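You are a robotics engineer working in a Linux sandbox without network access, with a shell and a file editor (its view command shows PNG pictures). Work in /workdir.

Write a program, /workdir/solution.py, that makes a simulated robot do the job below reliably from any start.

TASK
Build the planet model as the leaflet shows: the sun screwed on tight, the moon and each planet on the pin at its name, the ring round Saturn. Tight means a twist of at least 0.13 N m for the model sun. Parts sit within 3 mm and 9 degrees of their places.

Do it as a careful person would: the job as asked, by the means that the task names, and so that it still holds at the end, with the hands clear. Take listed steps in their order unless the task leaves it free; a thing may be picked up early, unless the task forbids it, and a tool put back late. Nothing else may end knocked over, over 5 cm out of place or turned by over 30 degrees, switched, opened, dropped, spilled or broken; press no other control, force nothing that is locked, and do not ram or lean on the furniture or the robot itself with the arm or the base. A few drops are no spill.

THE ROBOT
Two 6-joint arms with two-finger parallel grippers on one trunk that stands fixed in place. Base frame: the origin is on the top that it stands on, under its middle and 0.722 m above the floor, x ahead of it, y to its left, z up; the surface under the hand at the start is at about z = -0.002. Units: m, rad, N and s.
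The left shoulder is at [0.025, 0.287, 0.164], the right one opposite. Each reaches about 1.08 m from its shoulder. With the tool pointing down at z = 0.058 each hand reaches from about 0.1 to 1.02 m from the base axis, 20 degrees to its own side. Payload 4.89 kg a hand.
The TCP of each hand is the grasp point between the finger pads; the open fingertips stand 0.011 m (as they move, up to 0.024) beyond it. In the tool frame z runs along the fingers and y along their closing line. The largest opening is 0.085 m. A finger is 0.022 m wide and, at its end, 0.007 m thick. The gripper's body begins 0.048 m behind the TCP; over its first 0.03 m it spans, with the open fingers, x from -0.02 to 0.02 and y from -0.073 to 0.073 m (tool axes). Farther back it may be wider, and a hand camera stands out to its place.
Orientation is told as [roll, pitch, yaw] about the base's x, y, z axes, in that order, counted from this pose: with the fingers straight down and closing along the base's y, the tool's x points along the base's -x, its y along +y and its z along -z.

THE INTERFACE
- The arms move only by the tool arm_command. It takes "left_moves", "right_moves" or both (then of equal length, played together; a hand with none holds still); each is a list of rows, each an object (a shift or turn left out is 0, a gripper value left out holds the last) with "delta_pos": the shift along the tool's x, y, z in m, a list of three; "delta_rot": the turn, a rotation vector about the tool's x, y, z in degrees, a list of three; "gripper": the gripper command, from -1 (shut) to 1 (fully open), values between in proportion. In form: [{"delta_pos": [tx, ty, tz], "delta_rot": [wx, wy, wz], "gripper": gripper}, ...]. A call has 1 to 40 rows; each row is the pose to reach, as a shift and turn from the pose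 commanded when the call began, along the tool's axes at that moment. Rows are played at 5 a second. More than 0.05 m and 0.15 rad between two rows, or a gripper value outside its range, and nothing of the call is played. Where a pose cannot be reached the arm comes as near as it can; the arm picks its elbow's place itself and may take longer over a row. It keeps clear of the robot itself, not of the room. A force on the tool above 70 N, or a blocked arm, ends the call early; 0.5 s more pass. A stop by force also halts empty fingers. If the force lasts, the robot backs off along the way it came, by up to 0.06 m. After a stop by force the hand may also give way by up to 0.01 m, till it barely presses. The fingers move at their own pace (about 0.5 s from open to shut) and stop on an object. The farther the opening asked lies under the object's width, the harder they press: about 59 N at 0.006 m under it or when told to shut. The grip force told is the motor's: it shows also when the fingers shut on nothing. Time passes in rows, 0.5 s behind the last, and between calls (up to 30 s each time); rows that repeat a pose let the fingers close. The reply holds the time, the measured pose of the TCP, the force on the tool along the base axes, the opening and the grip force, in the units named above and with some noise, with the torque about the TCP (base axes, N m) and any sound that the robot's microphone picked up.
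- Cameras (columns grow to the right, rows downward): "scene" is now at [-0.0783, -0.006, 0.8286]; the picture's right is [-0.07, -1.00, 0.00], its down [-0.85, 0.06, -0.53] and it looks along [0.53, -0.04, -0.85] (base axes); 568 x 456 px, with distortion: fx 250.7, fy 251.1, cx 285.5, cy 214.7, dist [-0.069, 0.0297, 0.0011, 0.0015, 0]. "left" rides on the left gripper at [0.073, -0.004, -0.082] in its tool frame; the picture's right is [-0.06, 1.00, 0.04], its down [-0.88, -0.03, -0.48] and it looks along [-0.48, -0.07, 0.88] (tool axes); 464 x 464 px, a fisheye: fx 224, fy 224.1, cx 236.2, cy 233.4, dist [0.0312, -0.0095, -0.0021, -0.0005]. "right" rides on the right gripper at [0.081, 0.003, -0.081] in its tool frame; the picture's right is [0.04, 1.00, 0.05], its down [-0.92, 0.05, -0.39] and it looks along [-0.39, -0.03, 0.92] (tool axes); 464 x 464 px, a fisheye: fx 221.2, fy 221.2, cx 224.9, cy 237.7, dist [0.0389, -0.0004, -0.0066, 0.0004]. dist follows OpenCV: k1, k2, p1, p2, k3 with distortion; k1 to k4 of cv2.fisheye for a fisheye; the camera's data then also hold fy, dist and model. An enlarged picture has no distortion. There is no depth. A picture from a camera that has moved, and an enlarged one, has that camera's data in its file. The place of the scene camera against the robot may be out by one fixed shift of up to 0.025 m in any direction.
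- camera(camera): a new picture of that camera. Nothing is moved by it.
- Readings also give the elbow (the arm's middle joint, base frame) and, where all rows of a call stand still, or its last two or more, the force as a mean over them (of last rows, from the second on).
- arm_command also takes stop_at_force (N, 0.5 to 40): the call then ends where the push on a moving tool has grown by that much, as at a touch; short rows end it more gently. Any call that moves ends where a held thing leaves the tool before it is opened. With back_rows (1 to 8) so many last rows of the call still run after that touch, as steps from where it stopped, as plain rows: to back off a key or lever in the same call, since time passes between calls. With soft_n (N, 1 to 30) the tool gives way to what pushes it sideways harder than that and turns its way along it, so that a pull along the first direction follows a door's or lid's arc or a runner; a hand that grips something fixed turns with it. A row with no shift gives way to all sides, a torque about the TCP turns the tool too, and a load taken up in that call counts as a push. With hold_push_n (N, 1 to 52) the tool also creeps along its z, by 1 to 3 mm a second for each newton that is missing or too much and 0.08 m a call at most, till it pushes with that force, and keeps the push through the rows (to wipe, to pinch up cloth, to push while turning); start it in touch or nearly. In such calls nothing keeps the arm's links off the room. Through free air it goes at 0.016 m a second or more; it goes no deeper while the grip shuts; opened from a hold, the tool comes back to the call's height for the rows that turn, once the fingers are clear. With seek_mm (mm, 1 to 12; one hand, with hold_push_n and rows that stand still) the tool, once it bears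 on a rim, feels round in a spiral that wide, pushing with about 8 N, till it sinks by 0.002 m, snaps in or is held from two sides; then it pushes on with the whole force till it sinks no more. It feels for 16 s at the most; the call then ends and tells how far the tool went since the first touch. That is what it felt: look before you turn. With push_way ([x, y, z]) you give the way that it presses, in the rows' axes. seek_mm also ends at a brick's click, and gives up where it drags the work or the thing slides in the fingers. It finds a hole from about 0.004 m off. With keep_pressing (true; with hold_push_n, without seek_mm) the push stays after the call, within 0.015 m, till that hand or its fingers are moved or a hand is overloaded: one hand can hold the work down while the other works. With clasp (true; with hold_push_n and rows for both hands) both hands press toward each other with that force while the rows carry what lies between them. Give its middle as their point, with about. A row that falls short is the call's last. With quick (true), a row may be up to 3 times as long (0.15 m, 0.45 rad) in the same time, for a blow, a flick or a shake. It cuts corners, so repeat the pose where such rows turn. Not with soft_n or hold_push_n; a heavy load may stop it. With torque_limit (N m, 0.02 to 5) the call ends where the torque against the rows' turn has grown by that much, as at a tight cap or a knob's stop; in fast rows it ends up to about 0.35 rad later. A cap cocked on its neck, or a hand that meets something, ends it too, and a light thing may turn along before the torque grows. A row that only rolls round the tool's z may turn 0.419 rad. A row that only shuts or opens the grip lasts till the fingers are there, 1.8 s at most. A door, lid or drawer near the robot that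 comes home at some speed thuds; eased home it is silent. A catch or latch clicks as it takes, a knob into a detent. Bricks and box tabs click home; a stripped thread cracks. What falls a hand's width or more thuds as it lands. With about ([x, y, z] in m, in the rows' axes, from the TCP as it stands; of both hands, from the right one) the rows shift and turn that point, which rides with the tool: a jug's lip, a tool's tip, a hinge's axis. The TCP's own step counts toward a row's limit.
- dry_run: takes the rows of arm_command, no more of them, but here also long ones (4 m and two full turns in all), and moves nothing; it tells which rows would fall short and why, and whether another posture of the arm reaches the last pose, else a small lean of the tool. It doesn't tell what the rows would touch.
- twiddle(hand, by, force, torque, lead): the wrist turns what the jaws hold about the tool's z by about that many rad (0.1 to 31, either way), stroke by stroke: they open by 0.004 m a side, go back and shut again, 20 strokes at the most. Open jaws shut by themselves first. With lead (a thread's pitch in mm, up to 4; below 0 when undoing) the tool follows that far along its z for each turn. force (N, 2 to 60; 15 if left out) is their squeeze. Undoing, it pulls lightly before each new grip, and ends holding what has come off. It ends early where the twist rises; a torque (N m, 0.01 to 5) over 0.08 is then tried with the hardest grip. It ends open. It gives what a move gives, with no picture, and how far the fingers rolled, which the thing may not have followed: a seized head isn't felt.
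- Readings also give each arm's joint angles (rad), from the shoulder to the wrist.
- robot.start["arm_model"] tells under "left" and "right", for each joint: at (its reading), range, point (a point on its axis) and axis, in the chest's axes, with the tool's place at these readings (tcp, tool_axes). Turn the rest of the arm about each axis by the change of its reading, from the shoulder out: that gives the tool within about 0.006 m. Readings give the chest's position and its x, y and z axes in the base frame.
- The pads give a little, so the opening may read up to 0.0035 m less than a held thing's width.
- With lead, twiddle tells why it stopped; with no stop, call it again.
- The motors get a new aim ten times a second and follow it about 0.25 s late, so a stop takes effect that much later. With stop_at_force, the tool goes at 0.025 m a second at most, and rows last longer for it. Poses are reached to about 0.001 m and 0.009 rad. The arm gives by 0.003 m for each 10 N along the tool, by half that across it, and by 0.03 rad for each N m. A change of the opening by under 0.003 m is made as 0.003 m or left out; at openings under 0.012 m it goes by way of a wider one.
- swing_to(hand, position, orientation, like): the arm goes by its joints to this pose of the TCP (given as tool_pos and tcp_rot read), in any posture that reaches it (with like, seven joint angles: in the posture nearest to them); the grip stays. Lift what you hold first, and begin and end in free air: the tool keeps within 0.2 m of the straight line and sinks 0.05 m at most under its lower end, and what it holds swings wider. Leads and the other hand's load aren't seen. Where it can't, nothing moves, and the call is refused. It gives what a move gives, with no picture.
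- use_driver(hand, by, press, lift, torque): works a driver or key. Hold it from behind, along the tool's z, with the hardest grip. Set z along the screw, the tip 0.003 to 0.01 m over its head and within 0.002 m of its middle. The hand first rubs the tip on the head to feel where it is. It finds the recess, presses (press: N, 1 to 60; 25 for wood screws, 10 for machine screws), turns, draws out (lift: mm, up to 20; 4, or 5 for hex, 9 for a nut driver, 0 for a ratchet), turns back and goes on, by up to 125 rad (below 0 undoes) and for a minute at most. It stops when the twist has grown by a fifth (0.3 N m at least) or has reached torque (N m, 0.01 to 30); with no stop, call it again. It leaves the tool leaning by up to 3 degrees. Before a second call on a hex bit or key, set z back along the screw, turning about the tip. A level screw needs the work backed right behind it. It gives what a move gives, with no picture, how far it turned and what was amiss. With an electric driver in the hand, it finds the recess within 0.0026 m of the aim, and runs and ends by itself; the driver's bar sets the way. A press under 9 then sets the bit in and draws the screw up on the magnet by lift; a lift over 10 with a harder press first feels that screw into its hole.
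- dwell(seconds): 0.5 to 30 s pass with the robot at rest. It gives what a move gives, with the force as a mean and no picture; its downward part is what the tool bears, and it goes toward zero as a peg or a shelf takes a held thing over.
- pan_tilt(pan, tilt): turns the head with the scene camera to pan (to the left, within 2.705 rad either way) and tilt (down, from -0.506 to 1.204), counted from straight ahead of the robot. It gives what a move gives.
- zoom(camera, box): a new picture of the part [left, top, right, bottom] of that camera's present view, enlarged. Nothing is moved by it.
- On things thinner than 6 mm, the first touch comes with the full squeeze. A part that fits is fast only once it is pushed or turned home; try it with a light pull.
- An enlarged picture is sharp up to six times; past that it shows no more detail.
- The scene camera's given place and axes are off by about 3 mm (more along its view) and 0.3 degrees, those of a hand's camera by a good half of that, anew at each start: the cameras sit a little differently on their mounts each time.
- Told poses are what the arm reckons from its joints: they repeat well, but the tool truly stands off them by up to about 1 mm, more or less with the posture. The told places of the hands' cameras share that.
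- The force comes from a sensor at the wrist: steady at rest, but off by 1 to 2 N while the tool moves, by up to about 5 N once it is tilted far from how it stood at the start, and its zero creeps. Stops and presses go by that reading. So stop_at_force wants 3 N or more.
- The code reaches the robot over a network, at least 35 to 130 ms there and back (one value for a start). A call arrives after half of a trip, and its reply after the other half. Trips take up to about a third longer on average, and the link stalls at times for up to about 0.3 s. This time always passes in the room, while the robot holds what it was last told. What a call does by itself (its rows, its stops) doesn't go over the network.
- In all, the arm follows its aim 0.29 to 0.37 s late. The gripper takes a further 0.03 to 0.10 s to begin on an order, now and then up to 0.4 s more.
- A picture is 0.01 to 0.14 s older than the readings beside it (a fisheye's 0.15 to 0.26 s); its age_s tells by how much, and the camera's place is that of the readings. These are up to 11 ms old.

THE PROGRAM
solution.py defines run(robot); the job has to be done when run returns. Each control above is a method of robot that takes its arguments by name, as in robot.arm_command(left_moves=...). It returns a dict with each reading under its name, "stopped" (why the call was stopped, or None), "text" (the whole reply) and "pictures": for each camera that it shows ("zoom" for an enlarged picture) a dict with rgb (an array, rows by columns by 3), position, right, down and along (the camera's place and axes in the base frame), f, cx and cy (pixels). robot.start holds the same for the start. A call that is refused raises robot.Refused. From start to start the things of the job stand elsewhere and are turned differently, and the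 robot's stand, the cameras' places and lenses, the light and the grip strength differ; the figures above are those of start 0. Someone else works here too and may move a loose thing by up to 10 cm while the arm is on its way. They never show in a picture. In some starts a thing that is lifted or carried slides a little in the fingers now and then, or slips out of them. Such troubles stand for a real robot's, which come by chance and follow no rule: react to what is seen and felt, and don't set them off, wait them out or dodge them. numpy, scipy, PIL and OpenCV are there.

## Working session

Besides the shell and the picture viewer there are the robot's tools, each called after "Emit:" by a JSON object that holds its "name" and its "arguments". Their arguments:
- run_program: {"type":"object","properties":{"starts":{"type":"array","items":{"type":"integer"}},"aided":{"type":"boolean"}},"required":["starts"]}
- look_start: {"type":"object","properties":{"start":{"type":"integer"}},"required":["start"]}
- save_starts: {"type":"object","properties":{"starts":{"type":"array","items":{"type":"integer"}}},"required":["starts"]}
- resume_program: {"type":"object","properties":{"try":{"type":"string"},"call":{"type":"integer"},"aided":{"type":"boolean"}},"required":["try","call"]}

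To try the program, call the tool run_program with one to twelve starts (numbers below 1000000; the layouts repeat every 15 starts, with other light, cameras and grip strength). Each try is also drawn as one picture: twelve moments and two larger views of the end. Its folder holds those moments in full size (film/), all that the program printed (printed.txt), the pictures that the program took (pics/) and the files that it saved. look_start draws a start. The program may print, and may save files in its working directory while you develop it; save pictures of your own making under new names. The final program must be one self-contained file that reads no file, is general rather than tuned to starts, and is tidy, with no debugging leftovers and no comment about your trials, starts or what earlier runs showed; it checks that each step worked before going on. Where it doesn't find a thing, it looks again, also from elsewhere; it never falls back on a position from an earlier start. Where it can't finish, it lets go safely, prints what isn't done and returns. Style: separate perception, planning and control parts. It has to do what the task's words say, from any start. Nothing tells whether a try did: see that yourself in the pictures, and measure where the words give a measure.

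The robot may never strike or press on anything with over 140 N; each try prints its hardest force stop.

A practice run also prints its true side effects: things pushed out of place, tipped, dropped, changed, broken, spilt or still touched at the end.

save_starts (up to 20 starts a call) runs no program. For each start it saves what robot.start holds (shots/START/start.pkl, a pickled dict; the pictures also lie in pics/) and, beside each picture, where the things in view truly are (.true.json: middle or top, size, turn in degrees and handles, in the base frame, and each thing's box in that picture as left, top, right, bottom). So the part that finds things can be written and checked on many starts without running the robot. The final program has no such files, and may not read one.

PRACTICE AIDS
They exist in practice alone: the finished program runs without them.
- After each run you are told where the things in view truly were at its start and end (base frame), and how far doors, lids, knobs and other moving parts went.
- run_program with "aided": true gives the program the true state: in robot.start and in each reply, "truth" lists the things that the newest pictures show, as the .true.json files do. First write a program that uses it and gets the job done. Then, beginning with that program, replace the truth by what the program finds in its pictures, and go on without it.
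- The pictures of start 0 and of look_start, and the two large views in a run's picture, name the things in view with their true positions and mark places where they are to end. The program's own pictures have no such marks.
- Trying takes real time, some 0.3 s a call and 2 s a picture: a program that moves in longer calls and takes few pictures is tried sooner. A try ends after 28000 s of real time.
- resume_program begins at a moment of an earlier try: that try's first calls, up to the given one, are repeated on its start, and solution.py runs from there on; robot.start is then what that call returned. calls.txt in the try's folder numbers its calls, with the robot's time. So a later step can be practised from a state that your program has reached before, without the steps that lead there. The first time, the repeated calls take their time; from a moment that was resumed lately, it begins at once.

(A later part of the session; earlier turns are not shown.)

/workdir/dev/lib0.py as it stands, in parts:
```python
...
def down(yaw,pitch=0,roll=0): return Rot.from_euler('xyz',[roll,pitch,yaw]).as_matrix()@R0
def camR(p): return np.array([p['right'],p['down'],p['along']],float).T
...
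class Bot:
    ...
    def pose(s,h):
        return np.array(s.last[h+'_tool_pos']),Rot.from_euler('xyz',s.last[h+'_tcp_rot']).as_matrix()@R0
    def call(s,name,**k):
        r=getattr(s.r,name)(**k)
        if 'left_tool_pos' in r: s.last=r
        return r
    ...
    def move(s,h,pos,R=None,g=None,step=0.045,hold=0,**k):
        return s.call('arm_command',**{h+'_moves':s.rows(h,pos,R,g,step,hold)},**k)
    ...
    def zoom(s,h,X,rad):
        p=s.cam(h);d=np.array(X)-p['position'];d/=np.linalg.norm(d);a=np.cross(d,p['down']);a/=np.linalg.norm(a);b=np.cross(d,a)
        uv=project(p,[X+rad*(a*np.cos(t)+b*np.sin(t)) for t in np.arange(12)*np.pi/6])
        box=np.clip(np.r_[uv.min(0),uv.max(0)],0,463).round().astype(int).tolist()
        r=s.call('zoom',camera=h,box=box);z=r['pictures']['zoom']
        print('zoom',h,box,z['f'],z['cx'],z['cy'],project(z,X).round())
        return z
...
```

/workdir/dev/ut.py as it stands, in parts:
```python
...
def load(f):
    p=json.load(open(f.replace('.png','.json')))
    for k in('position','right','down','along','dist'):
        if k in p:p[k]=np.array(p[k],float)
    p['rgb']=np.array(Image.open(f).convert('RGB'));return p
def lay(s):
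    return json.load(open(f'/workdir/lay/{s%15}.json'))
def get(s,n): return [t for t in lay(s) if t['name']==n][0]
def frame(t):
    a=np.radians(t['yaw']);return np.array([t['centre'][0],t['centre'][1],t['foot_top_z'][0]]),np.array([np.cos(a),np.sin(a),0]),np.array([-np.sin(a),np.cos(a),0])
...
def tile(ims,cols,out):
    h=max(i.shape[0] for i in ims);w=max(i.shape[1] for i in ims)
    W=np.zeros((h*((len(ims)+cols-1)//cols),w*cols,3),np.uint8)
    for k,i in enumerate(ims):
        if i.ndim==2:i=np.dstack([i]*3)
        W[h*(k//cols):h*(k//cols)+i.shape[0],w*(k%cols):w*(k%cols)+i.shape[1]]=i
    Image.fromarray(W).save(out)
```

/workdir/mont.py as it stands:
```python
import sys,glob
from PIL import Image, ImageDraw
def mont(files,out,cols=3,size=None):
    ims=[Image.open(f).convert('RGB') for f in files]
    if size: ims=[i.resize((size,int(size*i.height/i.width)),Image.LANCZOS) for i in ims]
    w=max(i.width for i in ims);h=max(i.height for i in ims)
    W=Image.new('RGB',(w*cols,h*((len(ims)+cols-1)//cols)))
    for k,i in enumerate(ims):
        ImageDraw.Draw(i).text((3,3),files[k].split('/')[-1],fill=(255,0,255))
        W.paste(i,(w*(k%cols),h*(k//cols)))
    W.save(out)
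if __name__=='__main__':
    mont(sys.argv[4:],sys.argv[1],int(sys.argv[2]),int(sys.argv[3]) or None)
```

View /workdir/pics/a.png

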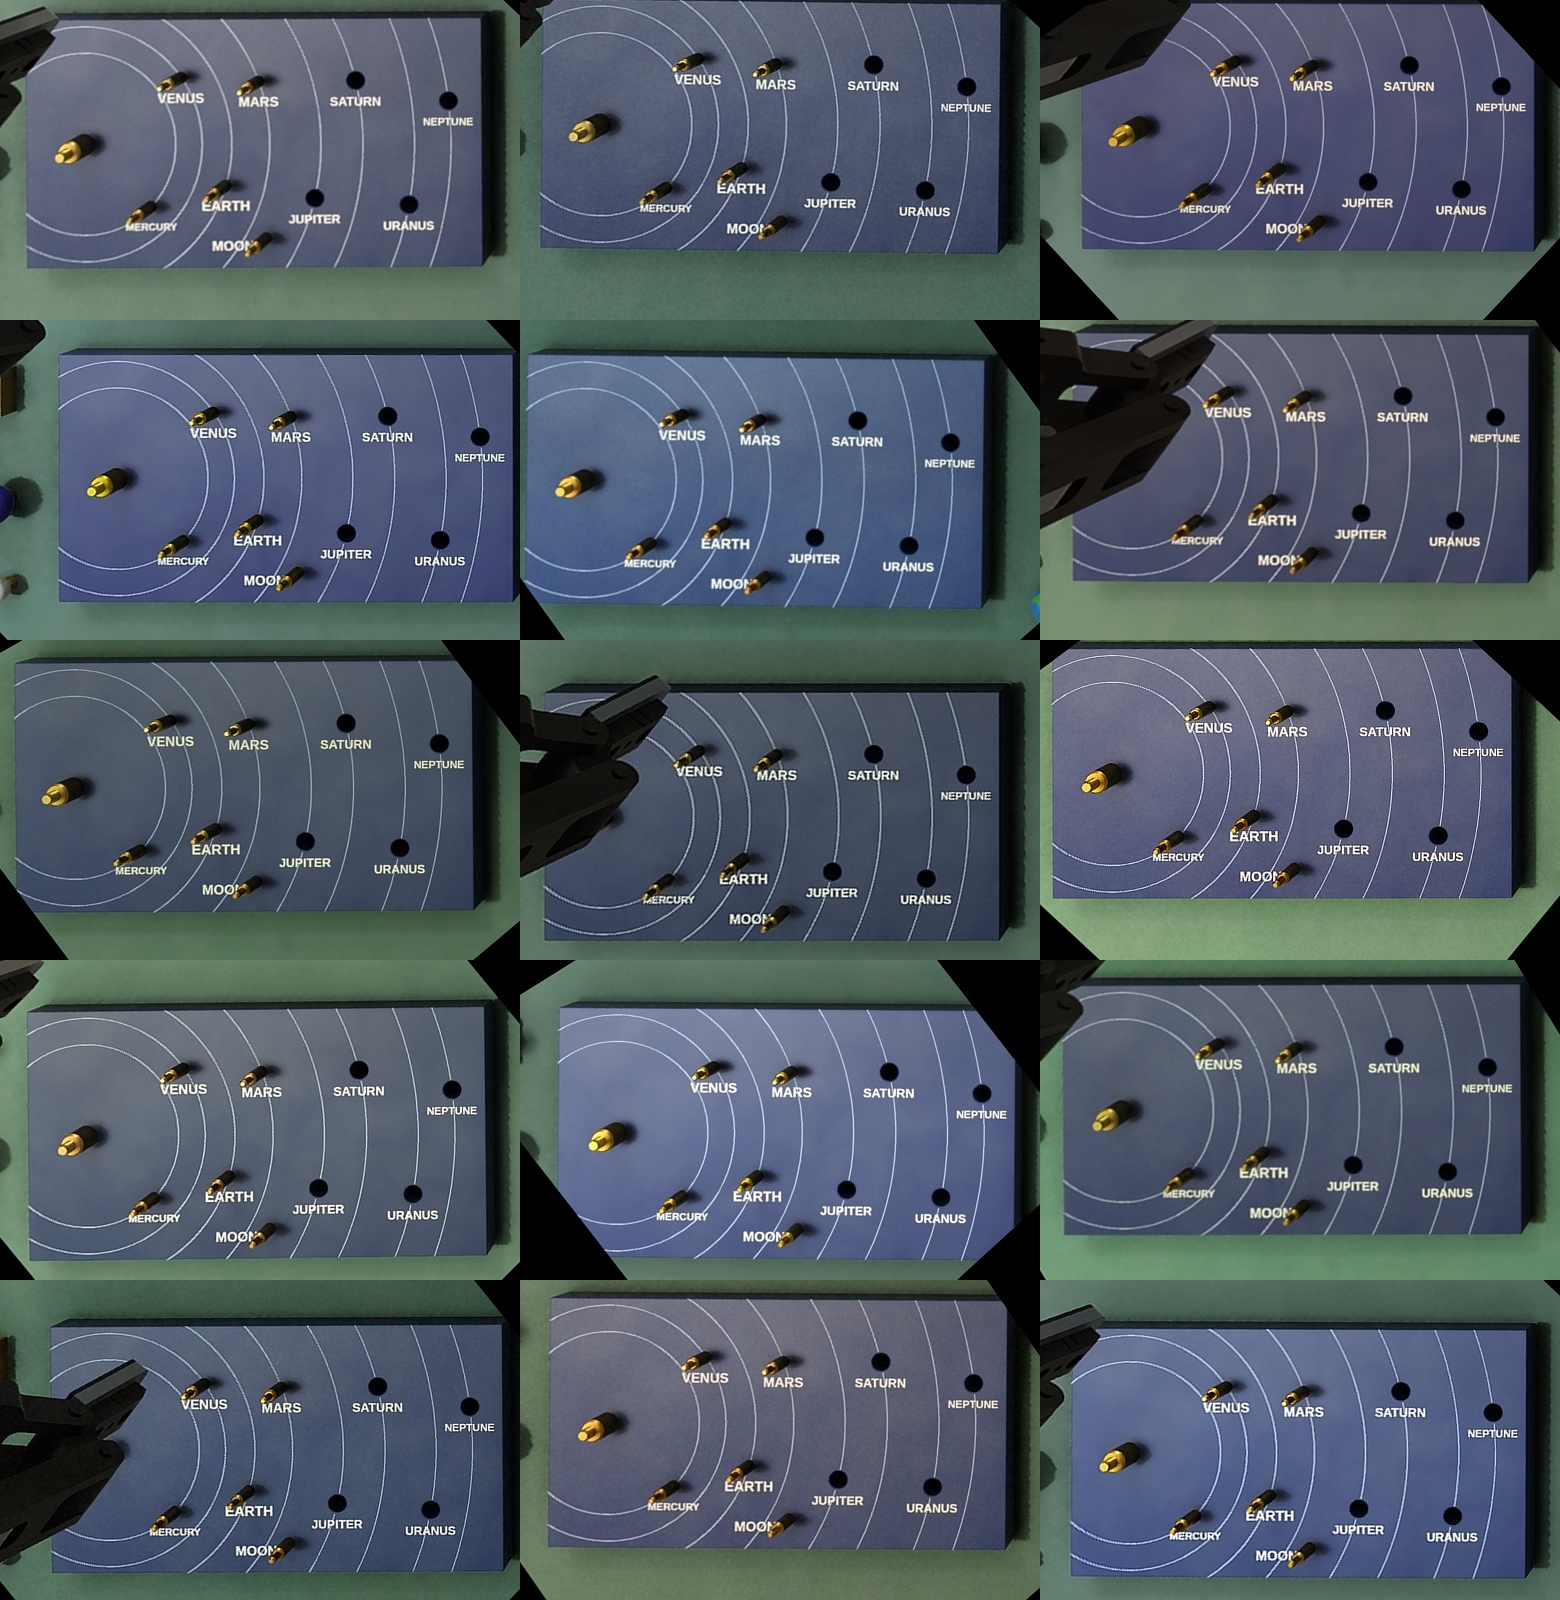

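View /workdir/pics/b.png

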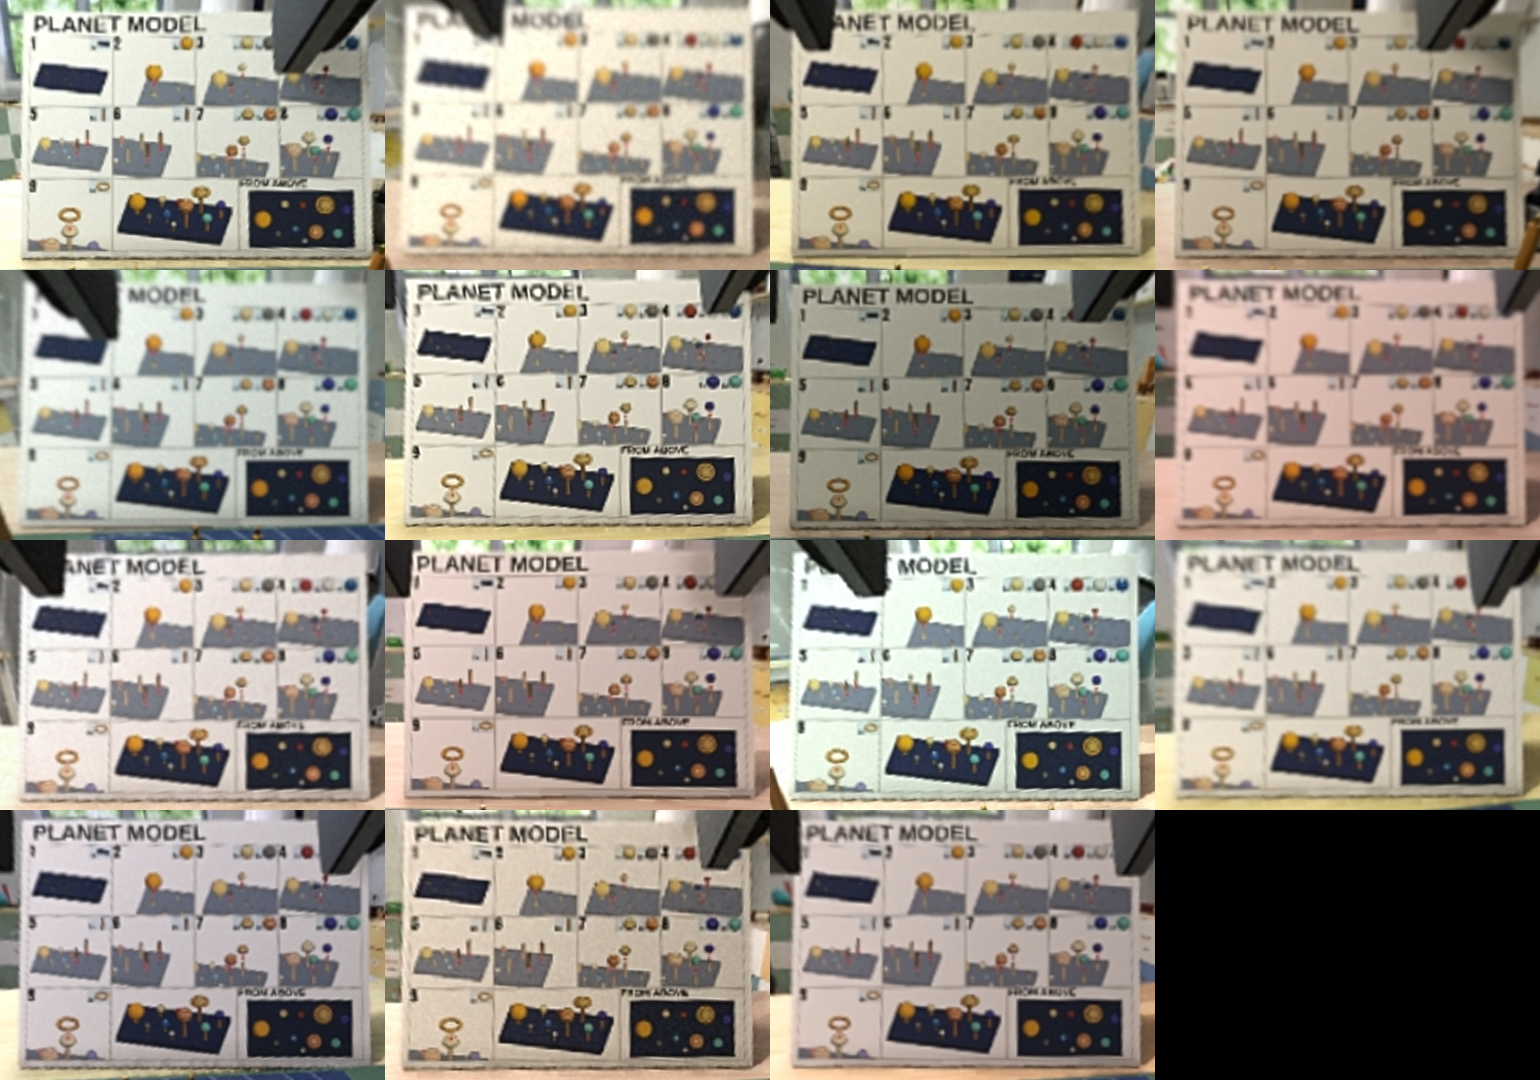

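```bash
cd /workdir; cat > dev/reach.py <<'E'
from ut import *
Z=np.array([0,0,1.])
def links(h,p,a,flip=1):
    m=np.array([1,-1 if h=='left' else 1,1.]);p=p*m;a=a*m
    B=np.array([0.06,-0.42,0.164]);W=p-0.242*a;r=np.hypot(*(W-B)[:2])
    q1=np.arctan2(*(W-B)[1::-1])-np.arcsin(0.134/r);e=np.array([np.cos(q1),np.sin(q1),0]);l=np.cross(Z,e)
    d=flip*np.cross(a,l);d/=np.linalg.norm(d);w2=W-0.1*d;x,z=(w2-B)@e,(w2-B)[2];D=np.hypot(x,z)
    if D>0.8165:return None
    q2=np.arctan2(x,z)-np.arccos((0.425**2+D*D-0.392**2)/(2*0.425*D))
    up=np.sin(q2)*e+np.cos(q2)*Z;S=B+0.138*l;E=B+0.007*l+0.425*up
    L=[(B+0.038*l,B+0.158*l,0.06),(S,S+0.4*up,0.05),(E,w2-0.127*l,0.04),(w2-0.147*l,w2,0.04),(w2,W,0.04),(W-0.02*a,p-0.08*a,0.045)]
    return [(u*m,v*m,r) for u,v,r in L],q1,q2,D
def clear(L,t):
    o,u,v=frame(t);w=v*np.cos(1.08)+Z*np.sin(1.08);o=o-0.0935*v;n=np.cross(u,w);out=[]
    for a,b,r in L:
        P=np.linspace(a,b,40)-o
        out.append((np.sqrt(np.maximum(abs(P@u)-0.21,0)**2+np.maximum(abs(P@w-0.15)-0.15,0)**2+(P@n)**2)-r-0.002).min())
    return min(out),np.argmin(out)
def ax(t,az): return np.array([np.sin(t)*np.cos(az),np.sin(t)*np.sin(az),-np.cos(t)])
if __name__=='__main__':
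  for s in range(15):
    lf=get(s,'leaflet');print('layout',s)
    line=''
    for t in lay(s):
        if t['centre'][0]>0.5 and 'base' not in t['name']:
            p=np.array(t['centre']);res=[]
            for tilt in(0,15,30):
                best=(-1,0)
                for az in range(0,360,15):
                    a=ax(np.radians(tilt),np.radians(az));k=links('right',p-0.015*a,a)
                    if k: best=max(best,(clear(k[0],lf)[0],az))
                res.append(int(best[0]*1000))
            lt=None
            for tilt in range(0,70,2):
                a=ax(np.radians(tilt),np.arctan2(p[1]-0.42,p[0]-0.06));k=links('left',p-0.015*a,a)
                if k and k[3]<0.805: lt=tilt;break
            line+=f"{t['name'].replace('model ','')[:4]} R{res} L{lt}; "
    print('  ',line)
E
cd dev; python3 reach.py
```

```text
layout 0
   merc R[-18, -9, -6] L0; eart R[-22, -14, -11] L2; mars R[-36, -30, -28] L14; long R[-9, 1, 8] L0; satu R[-26, -18, -15] L2; shor R[-20, -12, -7] L6; uran R[-12, -2, 1] L0; sun R[-34, -28, -25] L20; 
layout 1
   venu R[-37, -31, -27] L6; moon R[-34, -24, -19] L0; mars R[-49, -44, -42] L18; satu R[-40, -34, -30] L4; shor R[-27, -19, -11] L0; uran R[-28, -19, -12] L0; shor R[-35, -29, -24] L10; sun R[-46, -40, -38] L22; 
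layout 2
   venu R[-37, -32, -31] L18; moon R[-36, -31, -29] L6; mars R[-50, -44, -45] L34; long R[-25, -18, -15] L10; satu R[-42, -36, -35] L18; uran R[-30, -24, -22] L6; shor R[-32, -28, -26] L20; sun R[-39, -36, -35] L34; 
layout 3
   venu R[-3, 3, 4] L0; moon R[-2, 5, 6] L0; mars R[-20, -12, -12] L6; jupi R[-8, -1, 0] L0; shor R[10, 18, 21] L0; shor R[1, 8, 11] L0; nept R[6, 13, 15] L0; sun R[-12, -6, -6] L14; 
layout 4
   venu R[16, 24, 26] L0; moon R[19, 27, 29] L0; mars R[0, 6, 7] L0; long R[32, 43, 49] L0; long R[22, 31, 36] L0; satu R[11, 19, 20] L0; nept R[27, 36, 40] L0; sun R[4, 10, 11] L6; 
layout 5
   eart R[-25, -17, -14] L18; moon R[-21, -12, -9] L6; mars R[-39, -32, -30] L34; long R[-12, -1, 5] L10; satu R[-28, -20, -18] L18; uran R[-15, -5, -1] L6; shor R[-23, -14, -9] L20; sun R[-31, -24, -21] L30; 
layout 6
   moon R[-5, 1, 2] L0; mars R[-21, -14, -15] L8; long R[0, 6, 8] L4; satu R[-12, -5, -4] L0; shor R[5, 12, 15] L0; uran R[2, 9, 10] L0; nept R[-5, 0, 0] L0; sun R[-13, -8, -8] L12; 
layout 7
   venu R[-28, -21, -18] L14; moon R[-24, -17, -14] L2; mars R[-41, -35, -34] L28; long R[-23, -15, -11] L18; satu R[-31, -24, -22] L14; shor R[-17, -8, -3] L6; nept R[-18, -10, -7] L2; sun R[-37, -32, -30] L38; 
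layout 8
   venu R[-14, -6, -4] L0; eart R[-23, -16, -14] L2; moon R[-21, -13, -11] L0; mars R[-37, -31, -30] L14; long R[-9, 0, 4] L0; satu R[-28, -20, -19] L2; shor R[-19, -12, -8] L6; sun R[-27, -22, -19] L14; 
layout 9
   merc R[-15, -8, -6] L0; venu R[-31, -25, -24] L6; mars R[-17, -10, -9] L0; long R[-3, 5, 10] L0; satu R[-22, -15, -13] L0; shor R[-12, -6, -2] L0; nept R[-8, 0, 2] L0; sun R[-24, -19, -19] L12; 
layout 10
   venu R[-7, 0, 3] L0; moon R[-4, 3, 5] L0; mars R[-23, -16, -15] L0; long R[8, 19, 25] L0; long R[-1, 7, 13] L0; satu R[-12, -4, -2] L0; nept R[3, 12, 16] L0; sun R[-13, -7, -4] L0; 
layout 11
   venu R[-19, -10, -8] L12; moon R[1, 11, 14] L0; mars R[-1, 7, 10] L0; long R[15, 27, 34] L0; jupi R[-6, 3, 6] L0; shor R[2, 12, 17] L4; nept R[10, 20, 24] L0; sun R[-9, -1, 2] L14; 
layout 12
   venu R[-27, -20, -18] L24; moon R[-8, 0, 4] L0; mars R[-13, -5, -1] L10; satu R[-16, -8, -5] L10; shor R[-2, 8, 15] L2; uran R[-2, 7, 12] L0; shor R[-12, -2, 2] L12; sun R[-22, -15, -11] L26; 
layout 13
   eart R[-5, 1, 3] L0; moon R[-4, 3, 5] L0; mars R[-25, -17, -16] L2; long R[11, 21, 26] L0; satu R[-13, -4, -2] L0; uran R[4, 13, 16] L0; shor R[0, 7, 10] L0; sun R[-13, -5, -4] L4; 
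layout 14
   merc R[-11, -2, 1] L0; eart R[-15, -7, -3] L2; mars R[-31, -24, -21] L14; long R[-2, 8, 15] L0; satu R[-19, -11, -8] L2; uran R[-4, 4, 9] L0; shor R[-14, -5, 0] L6; sun R[-22, -15, -12] L14; 
```

```bash
cd /workdir; cat > dev/e3.py <<'E'
def run(robot):
    b=Bot(robot);tr=list(robot.start['truth']);h='left'
    cmd=list(b.pose(h))
    def go(p,R,tag=''):
        p=np.array(p,float);d=cmd[1].T@(p-cmd[0]);w=Rot.from_matrix(cmd[1].T@R).as_rotvec()
        n=int(max(1,np.ceil(np.linalg.norm(d)/0.045),np.ceil(np.linalg.norm(w)/0.14)))
        t0=b.last['time']
        b.call('arm_command',left_moves=[{'delta_pos':(d*i/n).tolist(),'delta_rot':np.degrees(w*i/n).tolist()} for i in range(1,n+1)])
        cmd[:]=[p,R];out=[n,round(b.last['time']-t0,1)]
        for k in range(2):
            t,Rm=b.pose(h);out+=[((t-p)*1000).round(1),(Rot.from_matrix(Rm@R.T).as_rotvec()*1000).round()]
            if k==0:b.call('dwell',seconds=0.6)
        print(tag,*out,b.last['stopped'],b.last['left_joint angles'])
    b.move('right',[0.16,-0.2,0.42],down(0))
    a=np.radians(139);u=np.array([np.cos(a),np.sin(a),0]);v=np.array([-u[1],u[0],0]);c=np.array([0.379,-0.07,0.02]);Z=np.array([0,0,1.]);k=0.319/0.33
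    y0=a-np.pi
    P={'sun':(-0.123,0),'mercury':(-0.079,-0.047),'venus':(-0.0545,0.046),'earth':(-0.025,-0.032),'moon':(0.006,-0.068),'mars':(0.0015,0.044),'jupiter':(0.04,-0.04),'saturn':(0.071,0.045),'uranus':(0.108,-0.044),'neptune':(0.138,0.03)}
    P={n:c+k*(x*u+y*v) for n,(x,y) in P.items()}
    for du,z,y,pt in((0,0.16,0,0),(0,0.14,-1.5,0),(0,0.16,-2.9,0),(0,0.12,-1.5,-0.4),(0,0.14,1.4,0),(-0.03,0.09,0,0)):
        go(c+du*u+z*Z,down(y0+y,pt))
        b.zoom(h,c,0.17)
        if z<0.15:
            for n in('sun','mercury','venus','earth','moon','mars','jupiter'): b.zoom(h,P[n]+0.012*Z,0.025)
    for d in ([0.0003,0,0],[0.0003,0,0],[0.0005,0,0],[-0.0003,0,0],[-0.001,0,0],[0,0.0003,0],[0,0.0005,0],[0,-0.0005,0],[0,0,-0.01],[0,0,-0.01],[0,0,0.03]):
        go(cmd[0]+d,cmd[1],str(d))
    T={t['name']:np.array(t['centre']) for t in tr}
    go(T['planet ring']-0.09*v+0.13*Z,down(y0-1.57,-0.9))
    for n in('planet ring','model earth','model jupiter','model mercury','model uranus'): b.zoom(h,T[n],0.035)
    b.zoom(h,[0.174,0.034,0.035],0.045)
    go(T['model venus']-0.06*v+0.13*Z,down(y0-1.2,-0.8))
    for n in('model saturn','model moon','model mars','model sun'): b.zoom(h,T[n],0.035)
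    b.zoom(h,[0.508,-0.26,0.048],0.055)
E
cat dev/lib0.py dev/e3.py > solution.py
```

```text
(no output)
```

Emit:
{"name": "run_program", "arguments": {"starts": [4], "aided": true}}

```text
start 4: the program ran to its end; ended at 63 s after 84 calls; force stops 0; side effects: none; picture: runs/007_start4/film.png
truly, at the start (base frame, m): model mercury middle [0.153, 0.155, 0.019], turned 113.0 degrees; model venus middle [0.588, -0.228, 0.022], turned -21.0 degrees; model earth middle [0.278, 0.129, 0.023], turned -158.0 degrees; model moon middle [0.589, -0.146, 0.018], turned 32.0 degrees; model mars middle [0.673, -0.219, 0.021], turned 168.0 degrees; long rod middle [0.508, -0.26, 0.048], turned -61.0 degrees; model jupiter middle [0.234, 0.167, 0.032], turned 139.0 degrees; long rod middle [0.544, -0.292, 0.048], turned -132.0 degrees; model saturn middle [0.629, -0.181, 0.028], turned 139.0 degrees; planet ring middle [0.218, 0.097, 0.014], turned 126.0 degrees; short rod middle [0.138, 0.065, 0.035], turned -149.0 degrees; model uranus middle [0.187, 0.209, 0.025], turned 160.0 degrees; short rod middle [0.174, 0.034, 0.035], turned 15.0 degrees; model neptune middle [0.548, -0.193, 0.025], turned 178.0 degrees; model sun middle [0.629, -0.318, 0.029], turned -95.0 degrees; leaflet middle [0.269, -0.292, 0.128], turned 135.0 degrees
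truly, at the end (base frame, m): model mercury middle [0.153, 0.155, 0.019], turned 113.0 degrees; model venus middle [0.588, -0.228, 0.022], turned -21.0 degrees; model earth middle [0.278, 0.129, 0.023], turned -158.0 degrees; model moon middle [0.589, -0.146, 0.018], turned 32.0 degrees; model mars middle [0.673, -0.219, 0.021], turned 168.0 degrees; long rod middle [0.508, -0.26, 0.048], turned -61.0 degrees; model jupiter middle [0.234, 0.167, 0.032], turned 139.0 degrees; long rod middle [0.544, -0.292, 0.048], turned -132.0 degrees; model saturn middle [0.629, -0.181, 0.028], turned 139.0 degrees; planet ring middle [0.218, 0.097, 0.014], turned 126.0 degrees; short rod middle [0.138, 0.065, 0.035], turned -149.0 degrees; model uranus middle [0.187, 0.209, 0.025], turned 160.0 degrees; short rod middle [0.174, 0.034, 0.035], turned 15.0 degrees; model neptune middle [0.548, -0.193, 0.025], turned 178.0 degrees; model sun middle [0.629, -0.318, 0.029], turned -95.0 degrees; planet model base middle [0.379, -0.07, 0.027], turned 139.0 degrees
7 519.7 [[248. 246.]]
zoom left [236, 92, 305, 160] 1162.4 -58.4 792.3 [[211. 257.]]
[0.0003, 0, 0] 1 1.5 [-0.1 -0.4  0.2] [ 4.  2. -2.] [-0.1 -0.4  0.2] [ 4.  2. -2.] None [0.761, 0.398, 0.0, 1.716, 2.11, 1.573, 0.044]
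[0.0003, 0, 0] 1 0.9 [-0.4 -0.4  0.2] [ 4.  2. -2.] [-0.4 -0.4  0.2] [ 4.  2. -2.] None [0.761, 0.398, 0.0, 1.716, 2.11, 1.573, 0.044]
[0.0005, 0, 0] 1 0.9 [-0.  -0.7  0.1] [ 4.  2. -2.] [-0.  -0.7  0.1] [ 4.  2. -2.] None [0.759, 0.4, 0.0, 1.714, 2.11, 1.573, 0.044]
[-0.0003, 0, 0] 1 0.9 [ 0.3 -0.7  0.1] [ 4.  2. -2.] [ 0.3 -0.7  0.1] [ 4.  2. -2.] None [0.759, 0.4, 0.0, 1.714, 2.11, 1.573, 0.044]
[-0.001, 0, 0] 1 0.9 [ 0.1 -0.3  0.2] [ 4.  2. -2.] [ 0.1 -0.3  0.2] [ 4.  2. -2.] None [0.761, 0.398, 0.0, 1.716, 2.11, 1.573, 0.044]
[0, 0.0003, 0] 1 0.9 [ 0.1 -0.6  0.2] [ 4.  2. -2.] [ 0.1 -0.6  0.2] [ 4.  2. -2.] None [0.761, 0.398, 0.0, 1.716, 2.11, 1.573, 0.044]
[0, 0.0005, 0] 1 0.9 [ 0.3 -0.2  0.1] [ 4.  2. -2.] [ 0.3 -0.2  0. ] [ 4.  2. -2.] None [0.759, 0.398, 0.0, 1.719, 2.112, 1.573, 0.044]
[0, -0.0005, 0] 1 0.9 [0.3 0.3 0. ] [ 4.  2. -2.] [0.3 0.3 0. ] [ 4.  2. -2.] None [0.759, 0.398, 0.0, 1.719, 2.112, 1.573, 0.044]
[0, 0, -0.01] 1 0.9 [-0.5  0.1 -0.3] [ 5.  2. -2.] [-0.5  0.2 -0.1] [ 4.  2. -2.] None [0.761, 0.408, 0.0, 1.731, 2.136, 1.573, 0.044]
[0, 0, -0.01] 1 0.9 [-0.2 -0.   0.4] [ 4.  2. -2.] [-0.2 -0.   0.3] [ 4.  2. -2.] None [0.761, 0.422, 0.0, 1.742, 2.159, 1.573, 0.044]
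[0, 0, 0.03] 1 0.9 [-0.4  0.1 -0.1] [ 3.  0. -2.] [-0.   0.1  0.2] [ 2. -1. -1.] None [0.761, 0.384, 0.0, 1.71, 2.093, 1.573, 0.044]
 13 3.3 [-0.1 -0.1  0.1] [-3. -2.  5.] [-0.1 -0.1  0.1] [ 1. -1.  2.] None [-0.065, -0.152, 0.0, 2.328, 1.452, 0.979, -2.58]
zoom left [186, 113, 252, 179] 1365.8 257.3 725.6 [[236. 247.]]
zoom left [203, 69, 292, 156] 880.8 110.7 730.7 [[221. 266.]]
zoom left [128, 81, 217, 169] 876.9 472.5 673.3 [[259. 265.]]
zoom left [107, 123, 170, 186] 1267.9 777.1 661.1 [[259. 254.]]
zoom left [61, 86, 141, 167] 753.3 762.3 646.0 [[281. 272.]]
zoom left [194, 156, 260, 223] 1463.7 201.6 445.9 [[234. 240.]]
 11 3.4 [-1.  -0.6  0.1] [ 4. -1. -1.] [-0.7 -0.3  0.3] [ 3. -4.  0.] None [0.436, 0.764, 0.0, 1.223, 2.086, 0.778, -1.438]
zoom left [169, 49, 265, 143] 767.1 257.5 745.4 [[236. 270.]]
zoom left [97, 26, 193, 120] 554.8 510.4 736.4 [[278. 292.]]
zoom left [242, 69, 325, 152] 854.3 -57.2 739.6 [[205. 271.]]
zoom left [231, 152, 287, 209] 1672.7 -59.6 551.6 [[225. 245.]]
zoom left [101, 147, 193, 239] 935.6 591.9 366.8 [[259. 249.]]
```

```bash
cd /workdir; grep -v ^zoom runs/007_start4/printed.txt | head -6; f=($(ls runs/007_start4/pics/*zoom.png)); n=${#f[@]}; echo $n; python3 mont.py pics/a.png 4 0 ${f[@]:$((n-11)):11} ${f[@]:10:5}
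```

```text
 9 2.7 [-0.3 -0.6  0. ] [ 1.  1. -1.] [ 0.1 -0.4  0.2] [0. 0. 1.] None [0.763, 0.258, 0.0, 1.714, 1.972, 1.571, 0.045]
 11 3.0 [ 0.1 -0.5  0. ] [ 2.  2. -2.] [ 0.1 -0.5  0.2] [ 2.  2. -0.] None [0.763, 0.279, 0.0, 1.74, 2.016, 1.571, -1.454]
 10 3.2 [ 0.1  0.1 -0.1] [ 3. -1.  1.] [ 0.1  0.1 -0.3] [ 3. -1.  1.] None [0.763, 0.258, 0.0, 1.712, 1.97, 1.574, -2.85]
 11 3.2 [ 0.1  0.3 -0.1] [ 3. -2.  3.] [0.  0.2 0. ] [ 2. -4.  0.] None [0.593, 0.265, 0.0, 1.868, 2.114, 1.176, -1.625]
 21 5.5 [ 0.1 -0.1  0.1] [ 1. -1. -0.] [0.2 0.1 0.3] [ 0.  0. -1.] None [0.763, 0.278, 0.0, 1.744, 2.021, 1.571, 1.445]
 10 3.3 [ 0.2 -0.4  0.3] [ 5.  2. -3.] [ 0.2 -0.4  0.2] [ 4.  2. -2.] None [0.761, 0.398, 0.0, 1.716, 2.11, 1.573, 0.044]
45
```

View /workdir/pics/a.png

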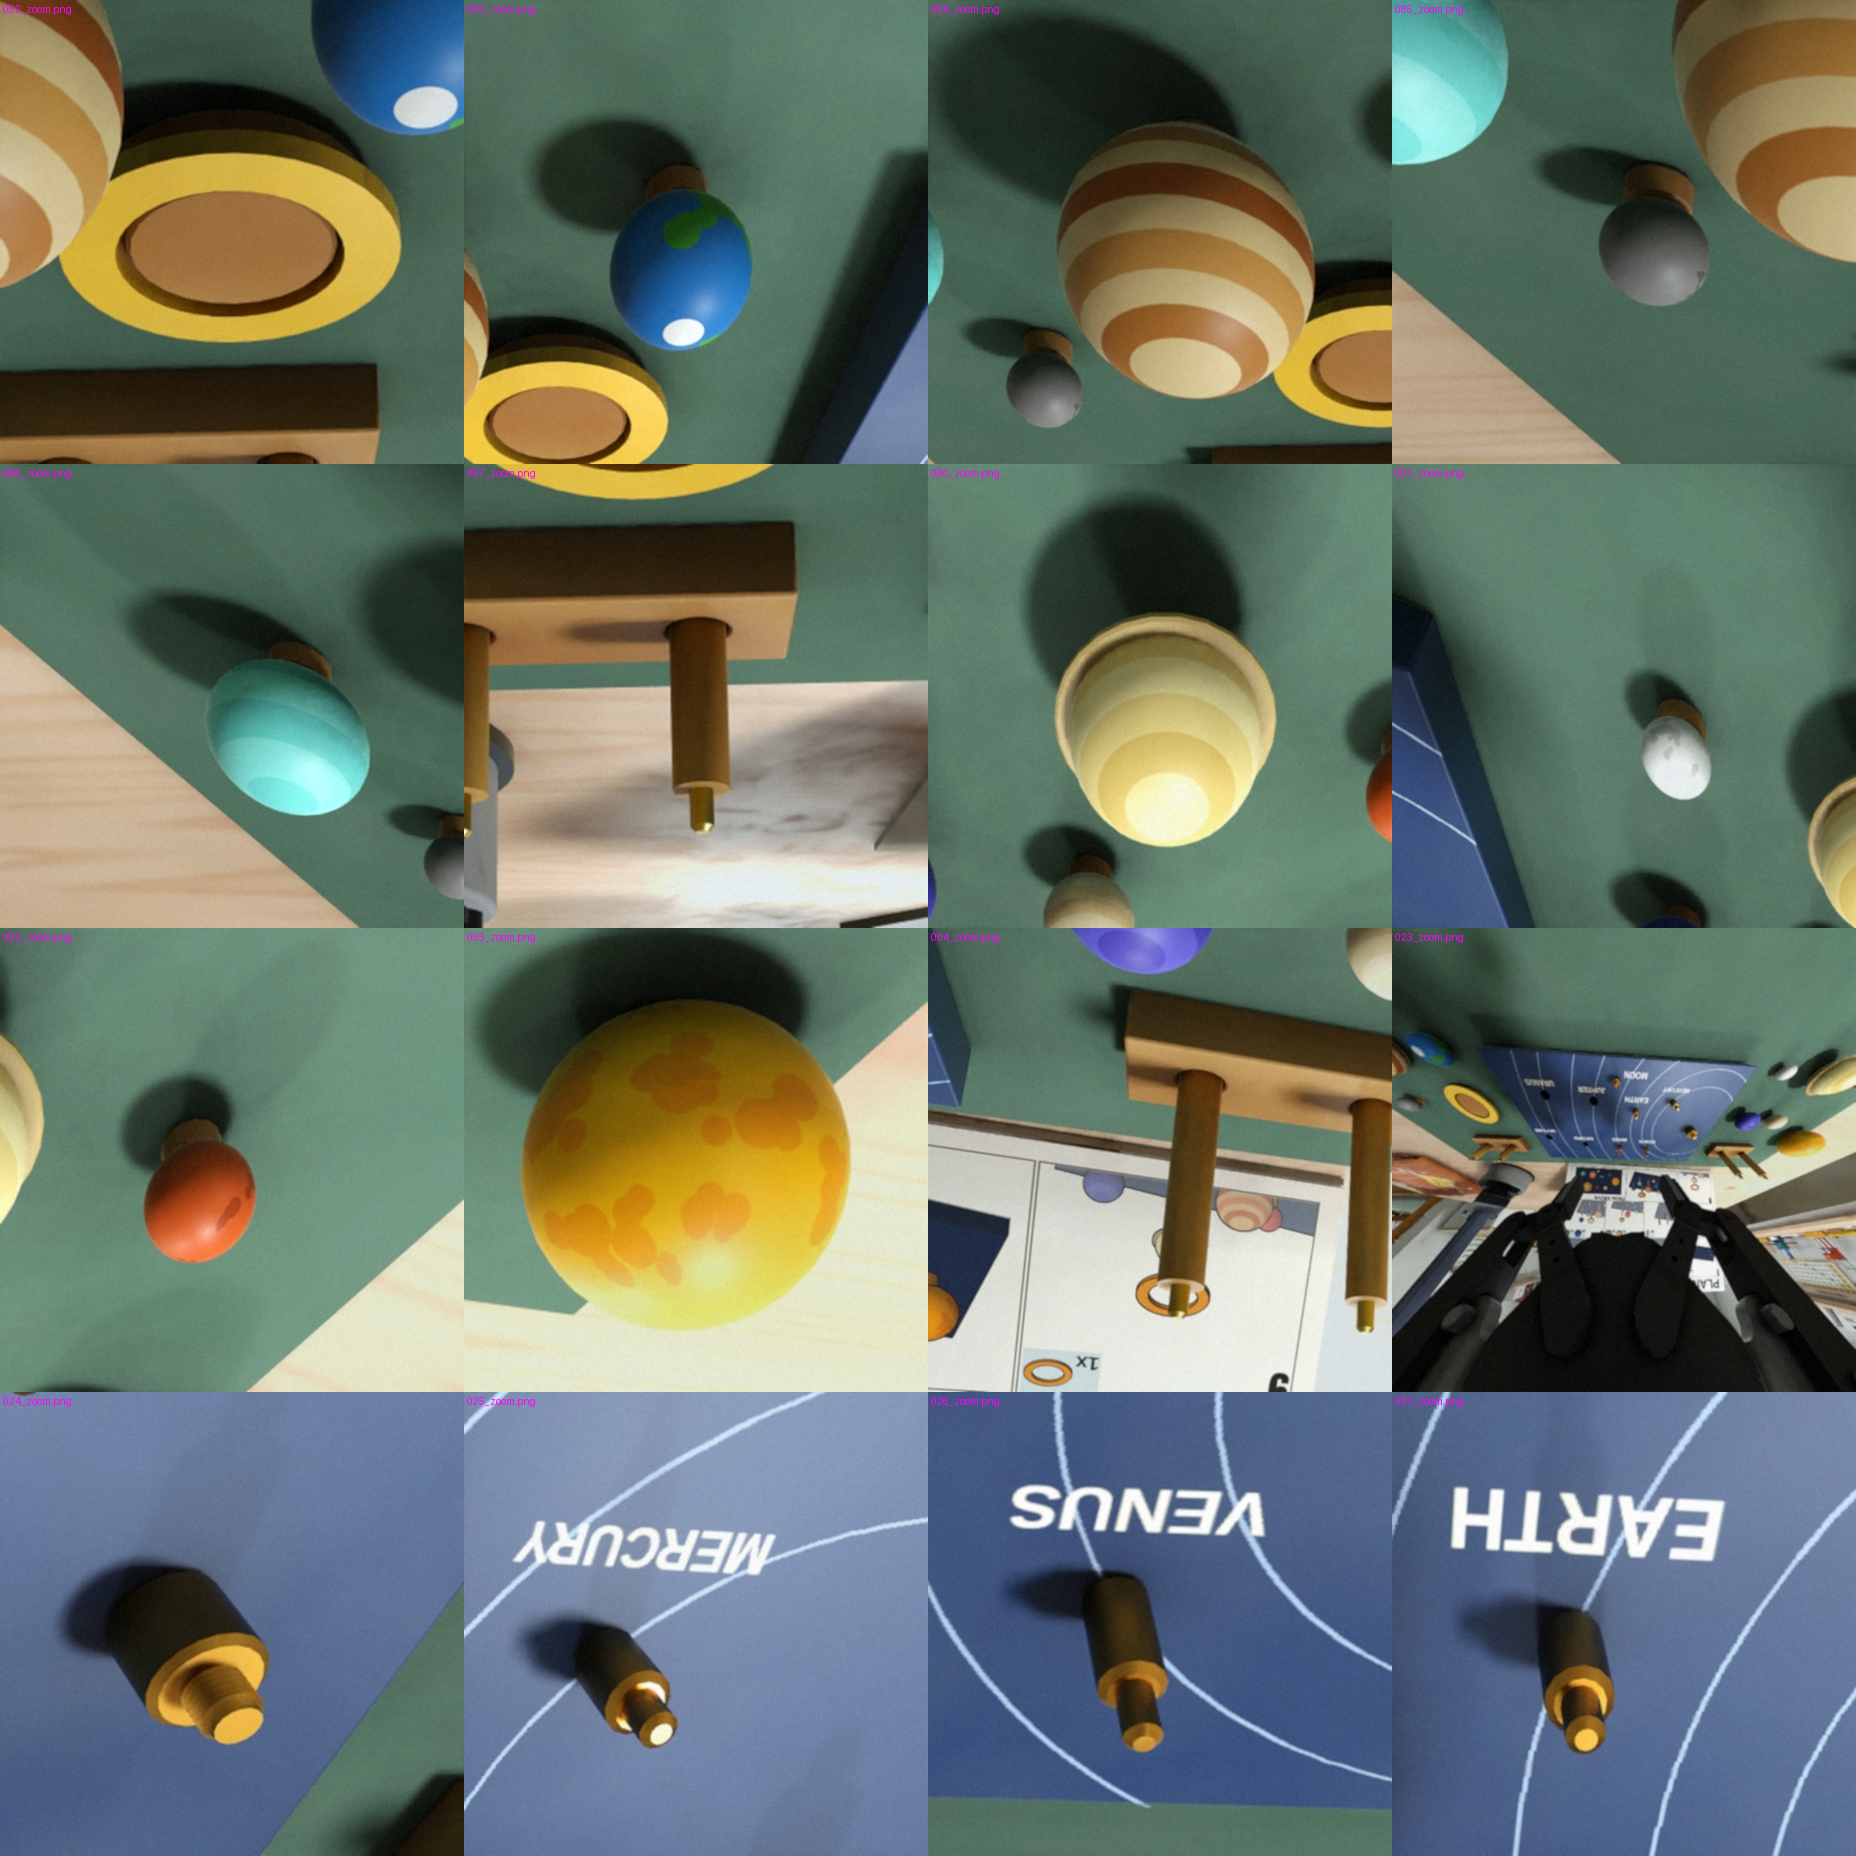

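```bash
cd /workdir; mkdir -p src; cat > dev/kit1.py <<'E'
from ut import *
from scipy.optimize import least_squares
from scipy.ndimage import gaussian_filter1d
UP=np.array([0,0,1.])
def unit(v): return v/np.linalg.norm(v,axis=-1,keepdims=True)
class V:
    def __init__(s,p):
        s.rgb=p['rgb'].astype(np.float32);s.p0=p['position'];s.C0=Rot.from_matrix(camR(p)).as_matrix();s.f=p['f'];s.c=np.array([p['cx'],p['cy']]);s.set(np.zeros(6))
    def set(s,e,d=0): s.pos=s.p0+s.C0@e[:3]+d;s.C=s.C0@Rot.from_rotvec(e[3:]).as_matrix()
    def pr(s,X):
        c=(X-s.pos)@s.C;return s.f*c[...,:2]/np.maximum(c[...,2:],1e-3)+s.c
    def snap(s,P,T,reach,line):
        uv=s.pr(P);t=unit(s.pr(P+1e-4*T)-uv);n=np.c_[t[:,1],-t[:,0]]
        R=max(2.5,reach*s.f/np.median((P-s.pos)@s.C[:,2]));ts=np.arange(-R-4,R+4,0.5)
        q=(uv[:,None]+ts[None,:,None]*n[:,None]).astype(np.float32)
        pf=cv2.remap(cv2.GaussianBlur(s.rgb,(0,0),0.8),q[...,0],q[...,1],cv2.INTER_LINEAR)
        if line: st=-gaussian_filter1d(pf.mean(2),max(1.5,0.0008*s.f/np.median((P-s.pos)@s.C[:,2])),axis=1,order=2)*6
        else: st=np.linalg.norm(gaussian_filter1d(pf,1,axis=1,order=1),axis=2)
        i=st[:,8:-8].argmax(1)+8;k=np.arange(len(i));a,b,c=st[k,i-1],st[k,i],st[k,i+1]
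        off=ts[i]+0.5*np.clip(0.5*(a-c)/(a-2*b+c-1e-9),-1,1)
        ok=(q.min((1,2))>0)&(q.max((1,2))<463)&(b>=a)&(b>=c)&(b>1.2)
        return uv+off[:,None]*n,n,ok
def circ(c,r,n,a0=0,a1=2*np.pi):
    a=np.linspace(a0,a1,n,endpoint=False);return np.array(c)+r*np.c_[np.cos(a),np.sin(a),0*a],np.c_[-np.sin(a),np.cos(a),0*a]
def seg(a,b,n): return np.linspace(a,b,n),np.tile(unit(np.array(b)-a),(n,1))
def cyl(c,r,z0,z1,eye,n=8):
    d=(eye-c)*[1,1,0];D=np.linalg.norm(d);d/=D;s=np.cross(UP,d);sn=min(r/D,0.9);o=[]
    for g in(-1,1):
        q=c+r*(g*s*np.sqrt(1-sn*sn)+d*sn);o.append(seg(q+z0*UP,q+z1*UP,n))
    return np.vstack([o[0][0],o[1][0]]),np.vstack([o[0][1],o[1][1]])
N=['sun','mercury','venus','earth','moon','mars','jupiter','saturn','uranus','neptune']
P0=[(-0.123,0),(-0.079,-0.047),(-0.0545,0.046),(-0.025,-0.032),(0.006,-0.068),(0.0015,0.044),(0.04,-0.04),(0.071,0.045),(0.108,-0.044),(0.138,0.03)]
par=dict(e=np.zeros(6),pose=[0.379,-0.07,0.018,np.radians(139),0.319/0.33],xy=np.ravel(P0),rad=[np.hypot(x+0.123,y) for i,(x,y) in enumerate(P0) if i not in(0,4)],ac=[-0.123,0],w=[0.09],hr=[0.0065],
  post=[0.0042,0.02,0.0023,0.028,0.0013],stud=[0.0085,0.021,0.004,0.032,0.003])
def pack(d): return np.concatenate([np.array(v,float) for v in d.values()])
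def unpack(x):
    o={};i=0
    for k,v in par.items():o[k]=x[i:i+len(v)];i+=len(v)
    return o
def model(d,v,pins):
    x,y,z,a,k=d['pose'];R=Rot.from_rotvec([0,0,a]).as_matrix();eye=(v.pos-[x,y,z])@R/k;xy=d['xy'].reshape(-1,2);out=[]
    for j,r in enumerate(d['rad']):
        h=2.0 if j<2 else np.arcsin(0.085/par['rad'][j]);out.append(circ([*d['ac'],0],r,50,-h,h)+(1,))
    w=d['w'][0]
    for g in(-1,1): out+=[seg([-0.16,g*w,0],[0.16,g*w,0],40)+(0,),seg([g*0.165,-0.08,0],[g*0.165,0.08,0],25)+(0,)]
    for c in xy[6:]: out.append(circ([*c,0],d['hr'][0],30)+(0,))
    if pins:
      for j,c in enumerate(xy[:6]):
        r1,z1,r2,z2,r3=d['post' if j else 'stud'];c=np.r_[c,0]
        out+=[cyl(c,r1,0.002,0.018,eye)+(0,),cyl(c,r2,0.024,0.026,eye,4)+(0,),circ(c+z1*UP,r1,20)+(0,),circ(c+z2*UP,r3,20)+(0,)]
    return [(k*P@R.T+[x,y,z],T@R.T,l) for P,T,l in out]
if __name__=='__main__':
  fs=sorted(glob.glob('/workdir/runs/007_start4/pics/*zoom.png'))[:-11];vs=[V(load(f)) for f in fs];vs=[v for v in vs if v.f>150]
  x=pack(par)
  for reach,pins in((0.004,0),(0.002,0),(0.001,0),(0.0015,1),(0.001,1),(0.0006,1),(0.0004,1)):
    d=unpack(x);obs=[]
    for v in vs:
        v.set(d['e']);o=[v.snap(P,T,reach,l) for P,T,l in model(d,v,pins)];obs.append([np.concatenate([a[i] for a in o]) for i in range(3)])
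    x0=x.copy()
    def res(x):
        d=unpack(x);r=[d['e']/[.002,.002,.002,.003,.003,.003]*3,(x-x0)*10]
        for v,(q,n,ok) in zip(vs,obs):
            v.set(d['e']);P=np.vstack([m[0] for m in model(d,v,pins)]);r.append((((v.pr(P)-q)*n).sum(1)*((P-v.pos)@v.C[:,2])/v.f*1000)[ok]/0.2)
        return np.concatenate(r)
    s=least_squares(res,x,loss='cauchy',f_scale=max(1,reach/0.001),x_scale=1e-3,max_nfev=6);x=s.x;print(reach,np.median(abs(s.fun))*0.2,len(s.fun))
  d=unpack(x)
  for k,v in d.items():print(k,(v*1000).round(2))
  xy=d['xy'].reshape(-1,2)-d['xy'][:2];print((np.hypot(*xy.T)*1000).round(2),np.degrees(np.arctan2(xy[:,1],xy[:,0])).round(2))
  ims=[]
  for v in vs[:2]+vs[9:15]:
    im=v.rgb.astype(np.uint8).copy()
    for P,T,l in model(d,v,1):
        for q in v.pr(P):
            if abs(q).max()<1000:cv2.circle(im,tuple((q*16).astype(int)),14,(255,0,0),-1,cv2.LINE_AA,4)
    ims.append(im)
  tile(ims,4,'/workdir/pics/a.png')
E
cd dev; time python3 kit1.py
```

```text
0.004 0.9383043796927449 3080
0.002 0.21616593923049487 3148
0.001 0.21971097708483303 3254
0.0015 0.30876414424829046 5502
0.001 0.233527451089658 5458
0.0006 0.19621286321703724 5323
0.0004 0.17271793351116016 5107
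e [ 0.   -0.76 -1.61 -3.6   2.33 -3.82]
pose [ 378.44  -68.42   22.01 2423.18  970.08]
xy [-1.2337e+02  8.0000e-02 -7.7960e+01 -4.7250e+01 -5.3820e+01  4.7290e+01
 -2.4890e+01 -3.2180e+01  6.8000e+00 -6.7600e+01  2.0700e+00  4.5150e+01
  4.1610e+01 -3.9580e+01  7.1410e+01  4.4880e+01  1.0900e+02 -4.4480e+01
  1.3787e+02  2.9850e+01]
rad [ 65.43  84.42 105.73 133.07 169.76 199.94 244.92 263.1 ]
ac [-123.23    0.17]
w [88.9]
hr [6.18]
post [ 3.67 18.49  2.11 26.28  1.54]
stud [ 7.54 18.72  2.65 33.41  3.13]
[  0.    65.58  84.07 103.62 146.71 133.29 169.67 199.86 236.61 262.93] [  0.   -46.18  34.17 -18.13 -27.47  19.77 -13.52  12.95 -10.86   6.5 ]
real	1m35.334s
user	1m37.319s
sys	0m0.184s
```

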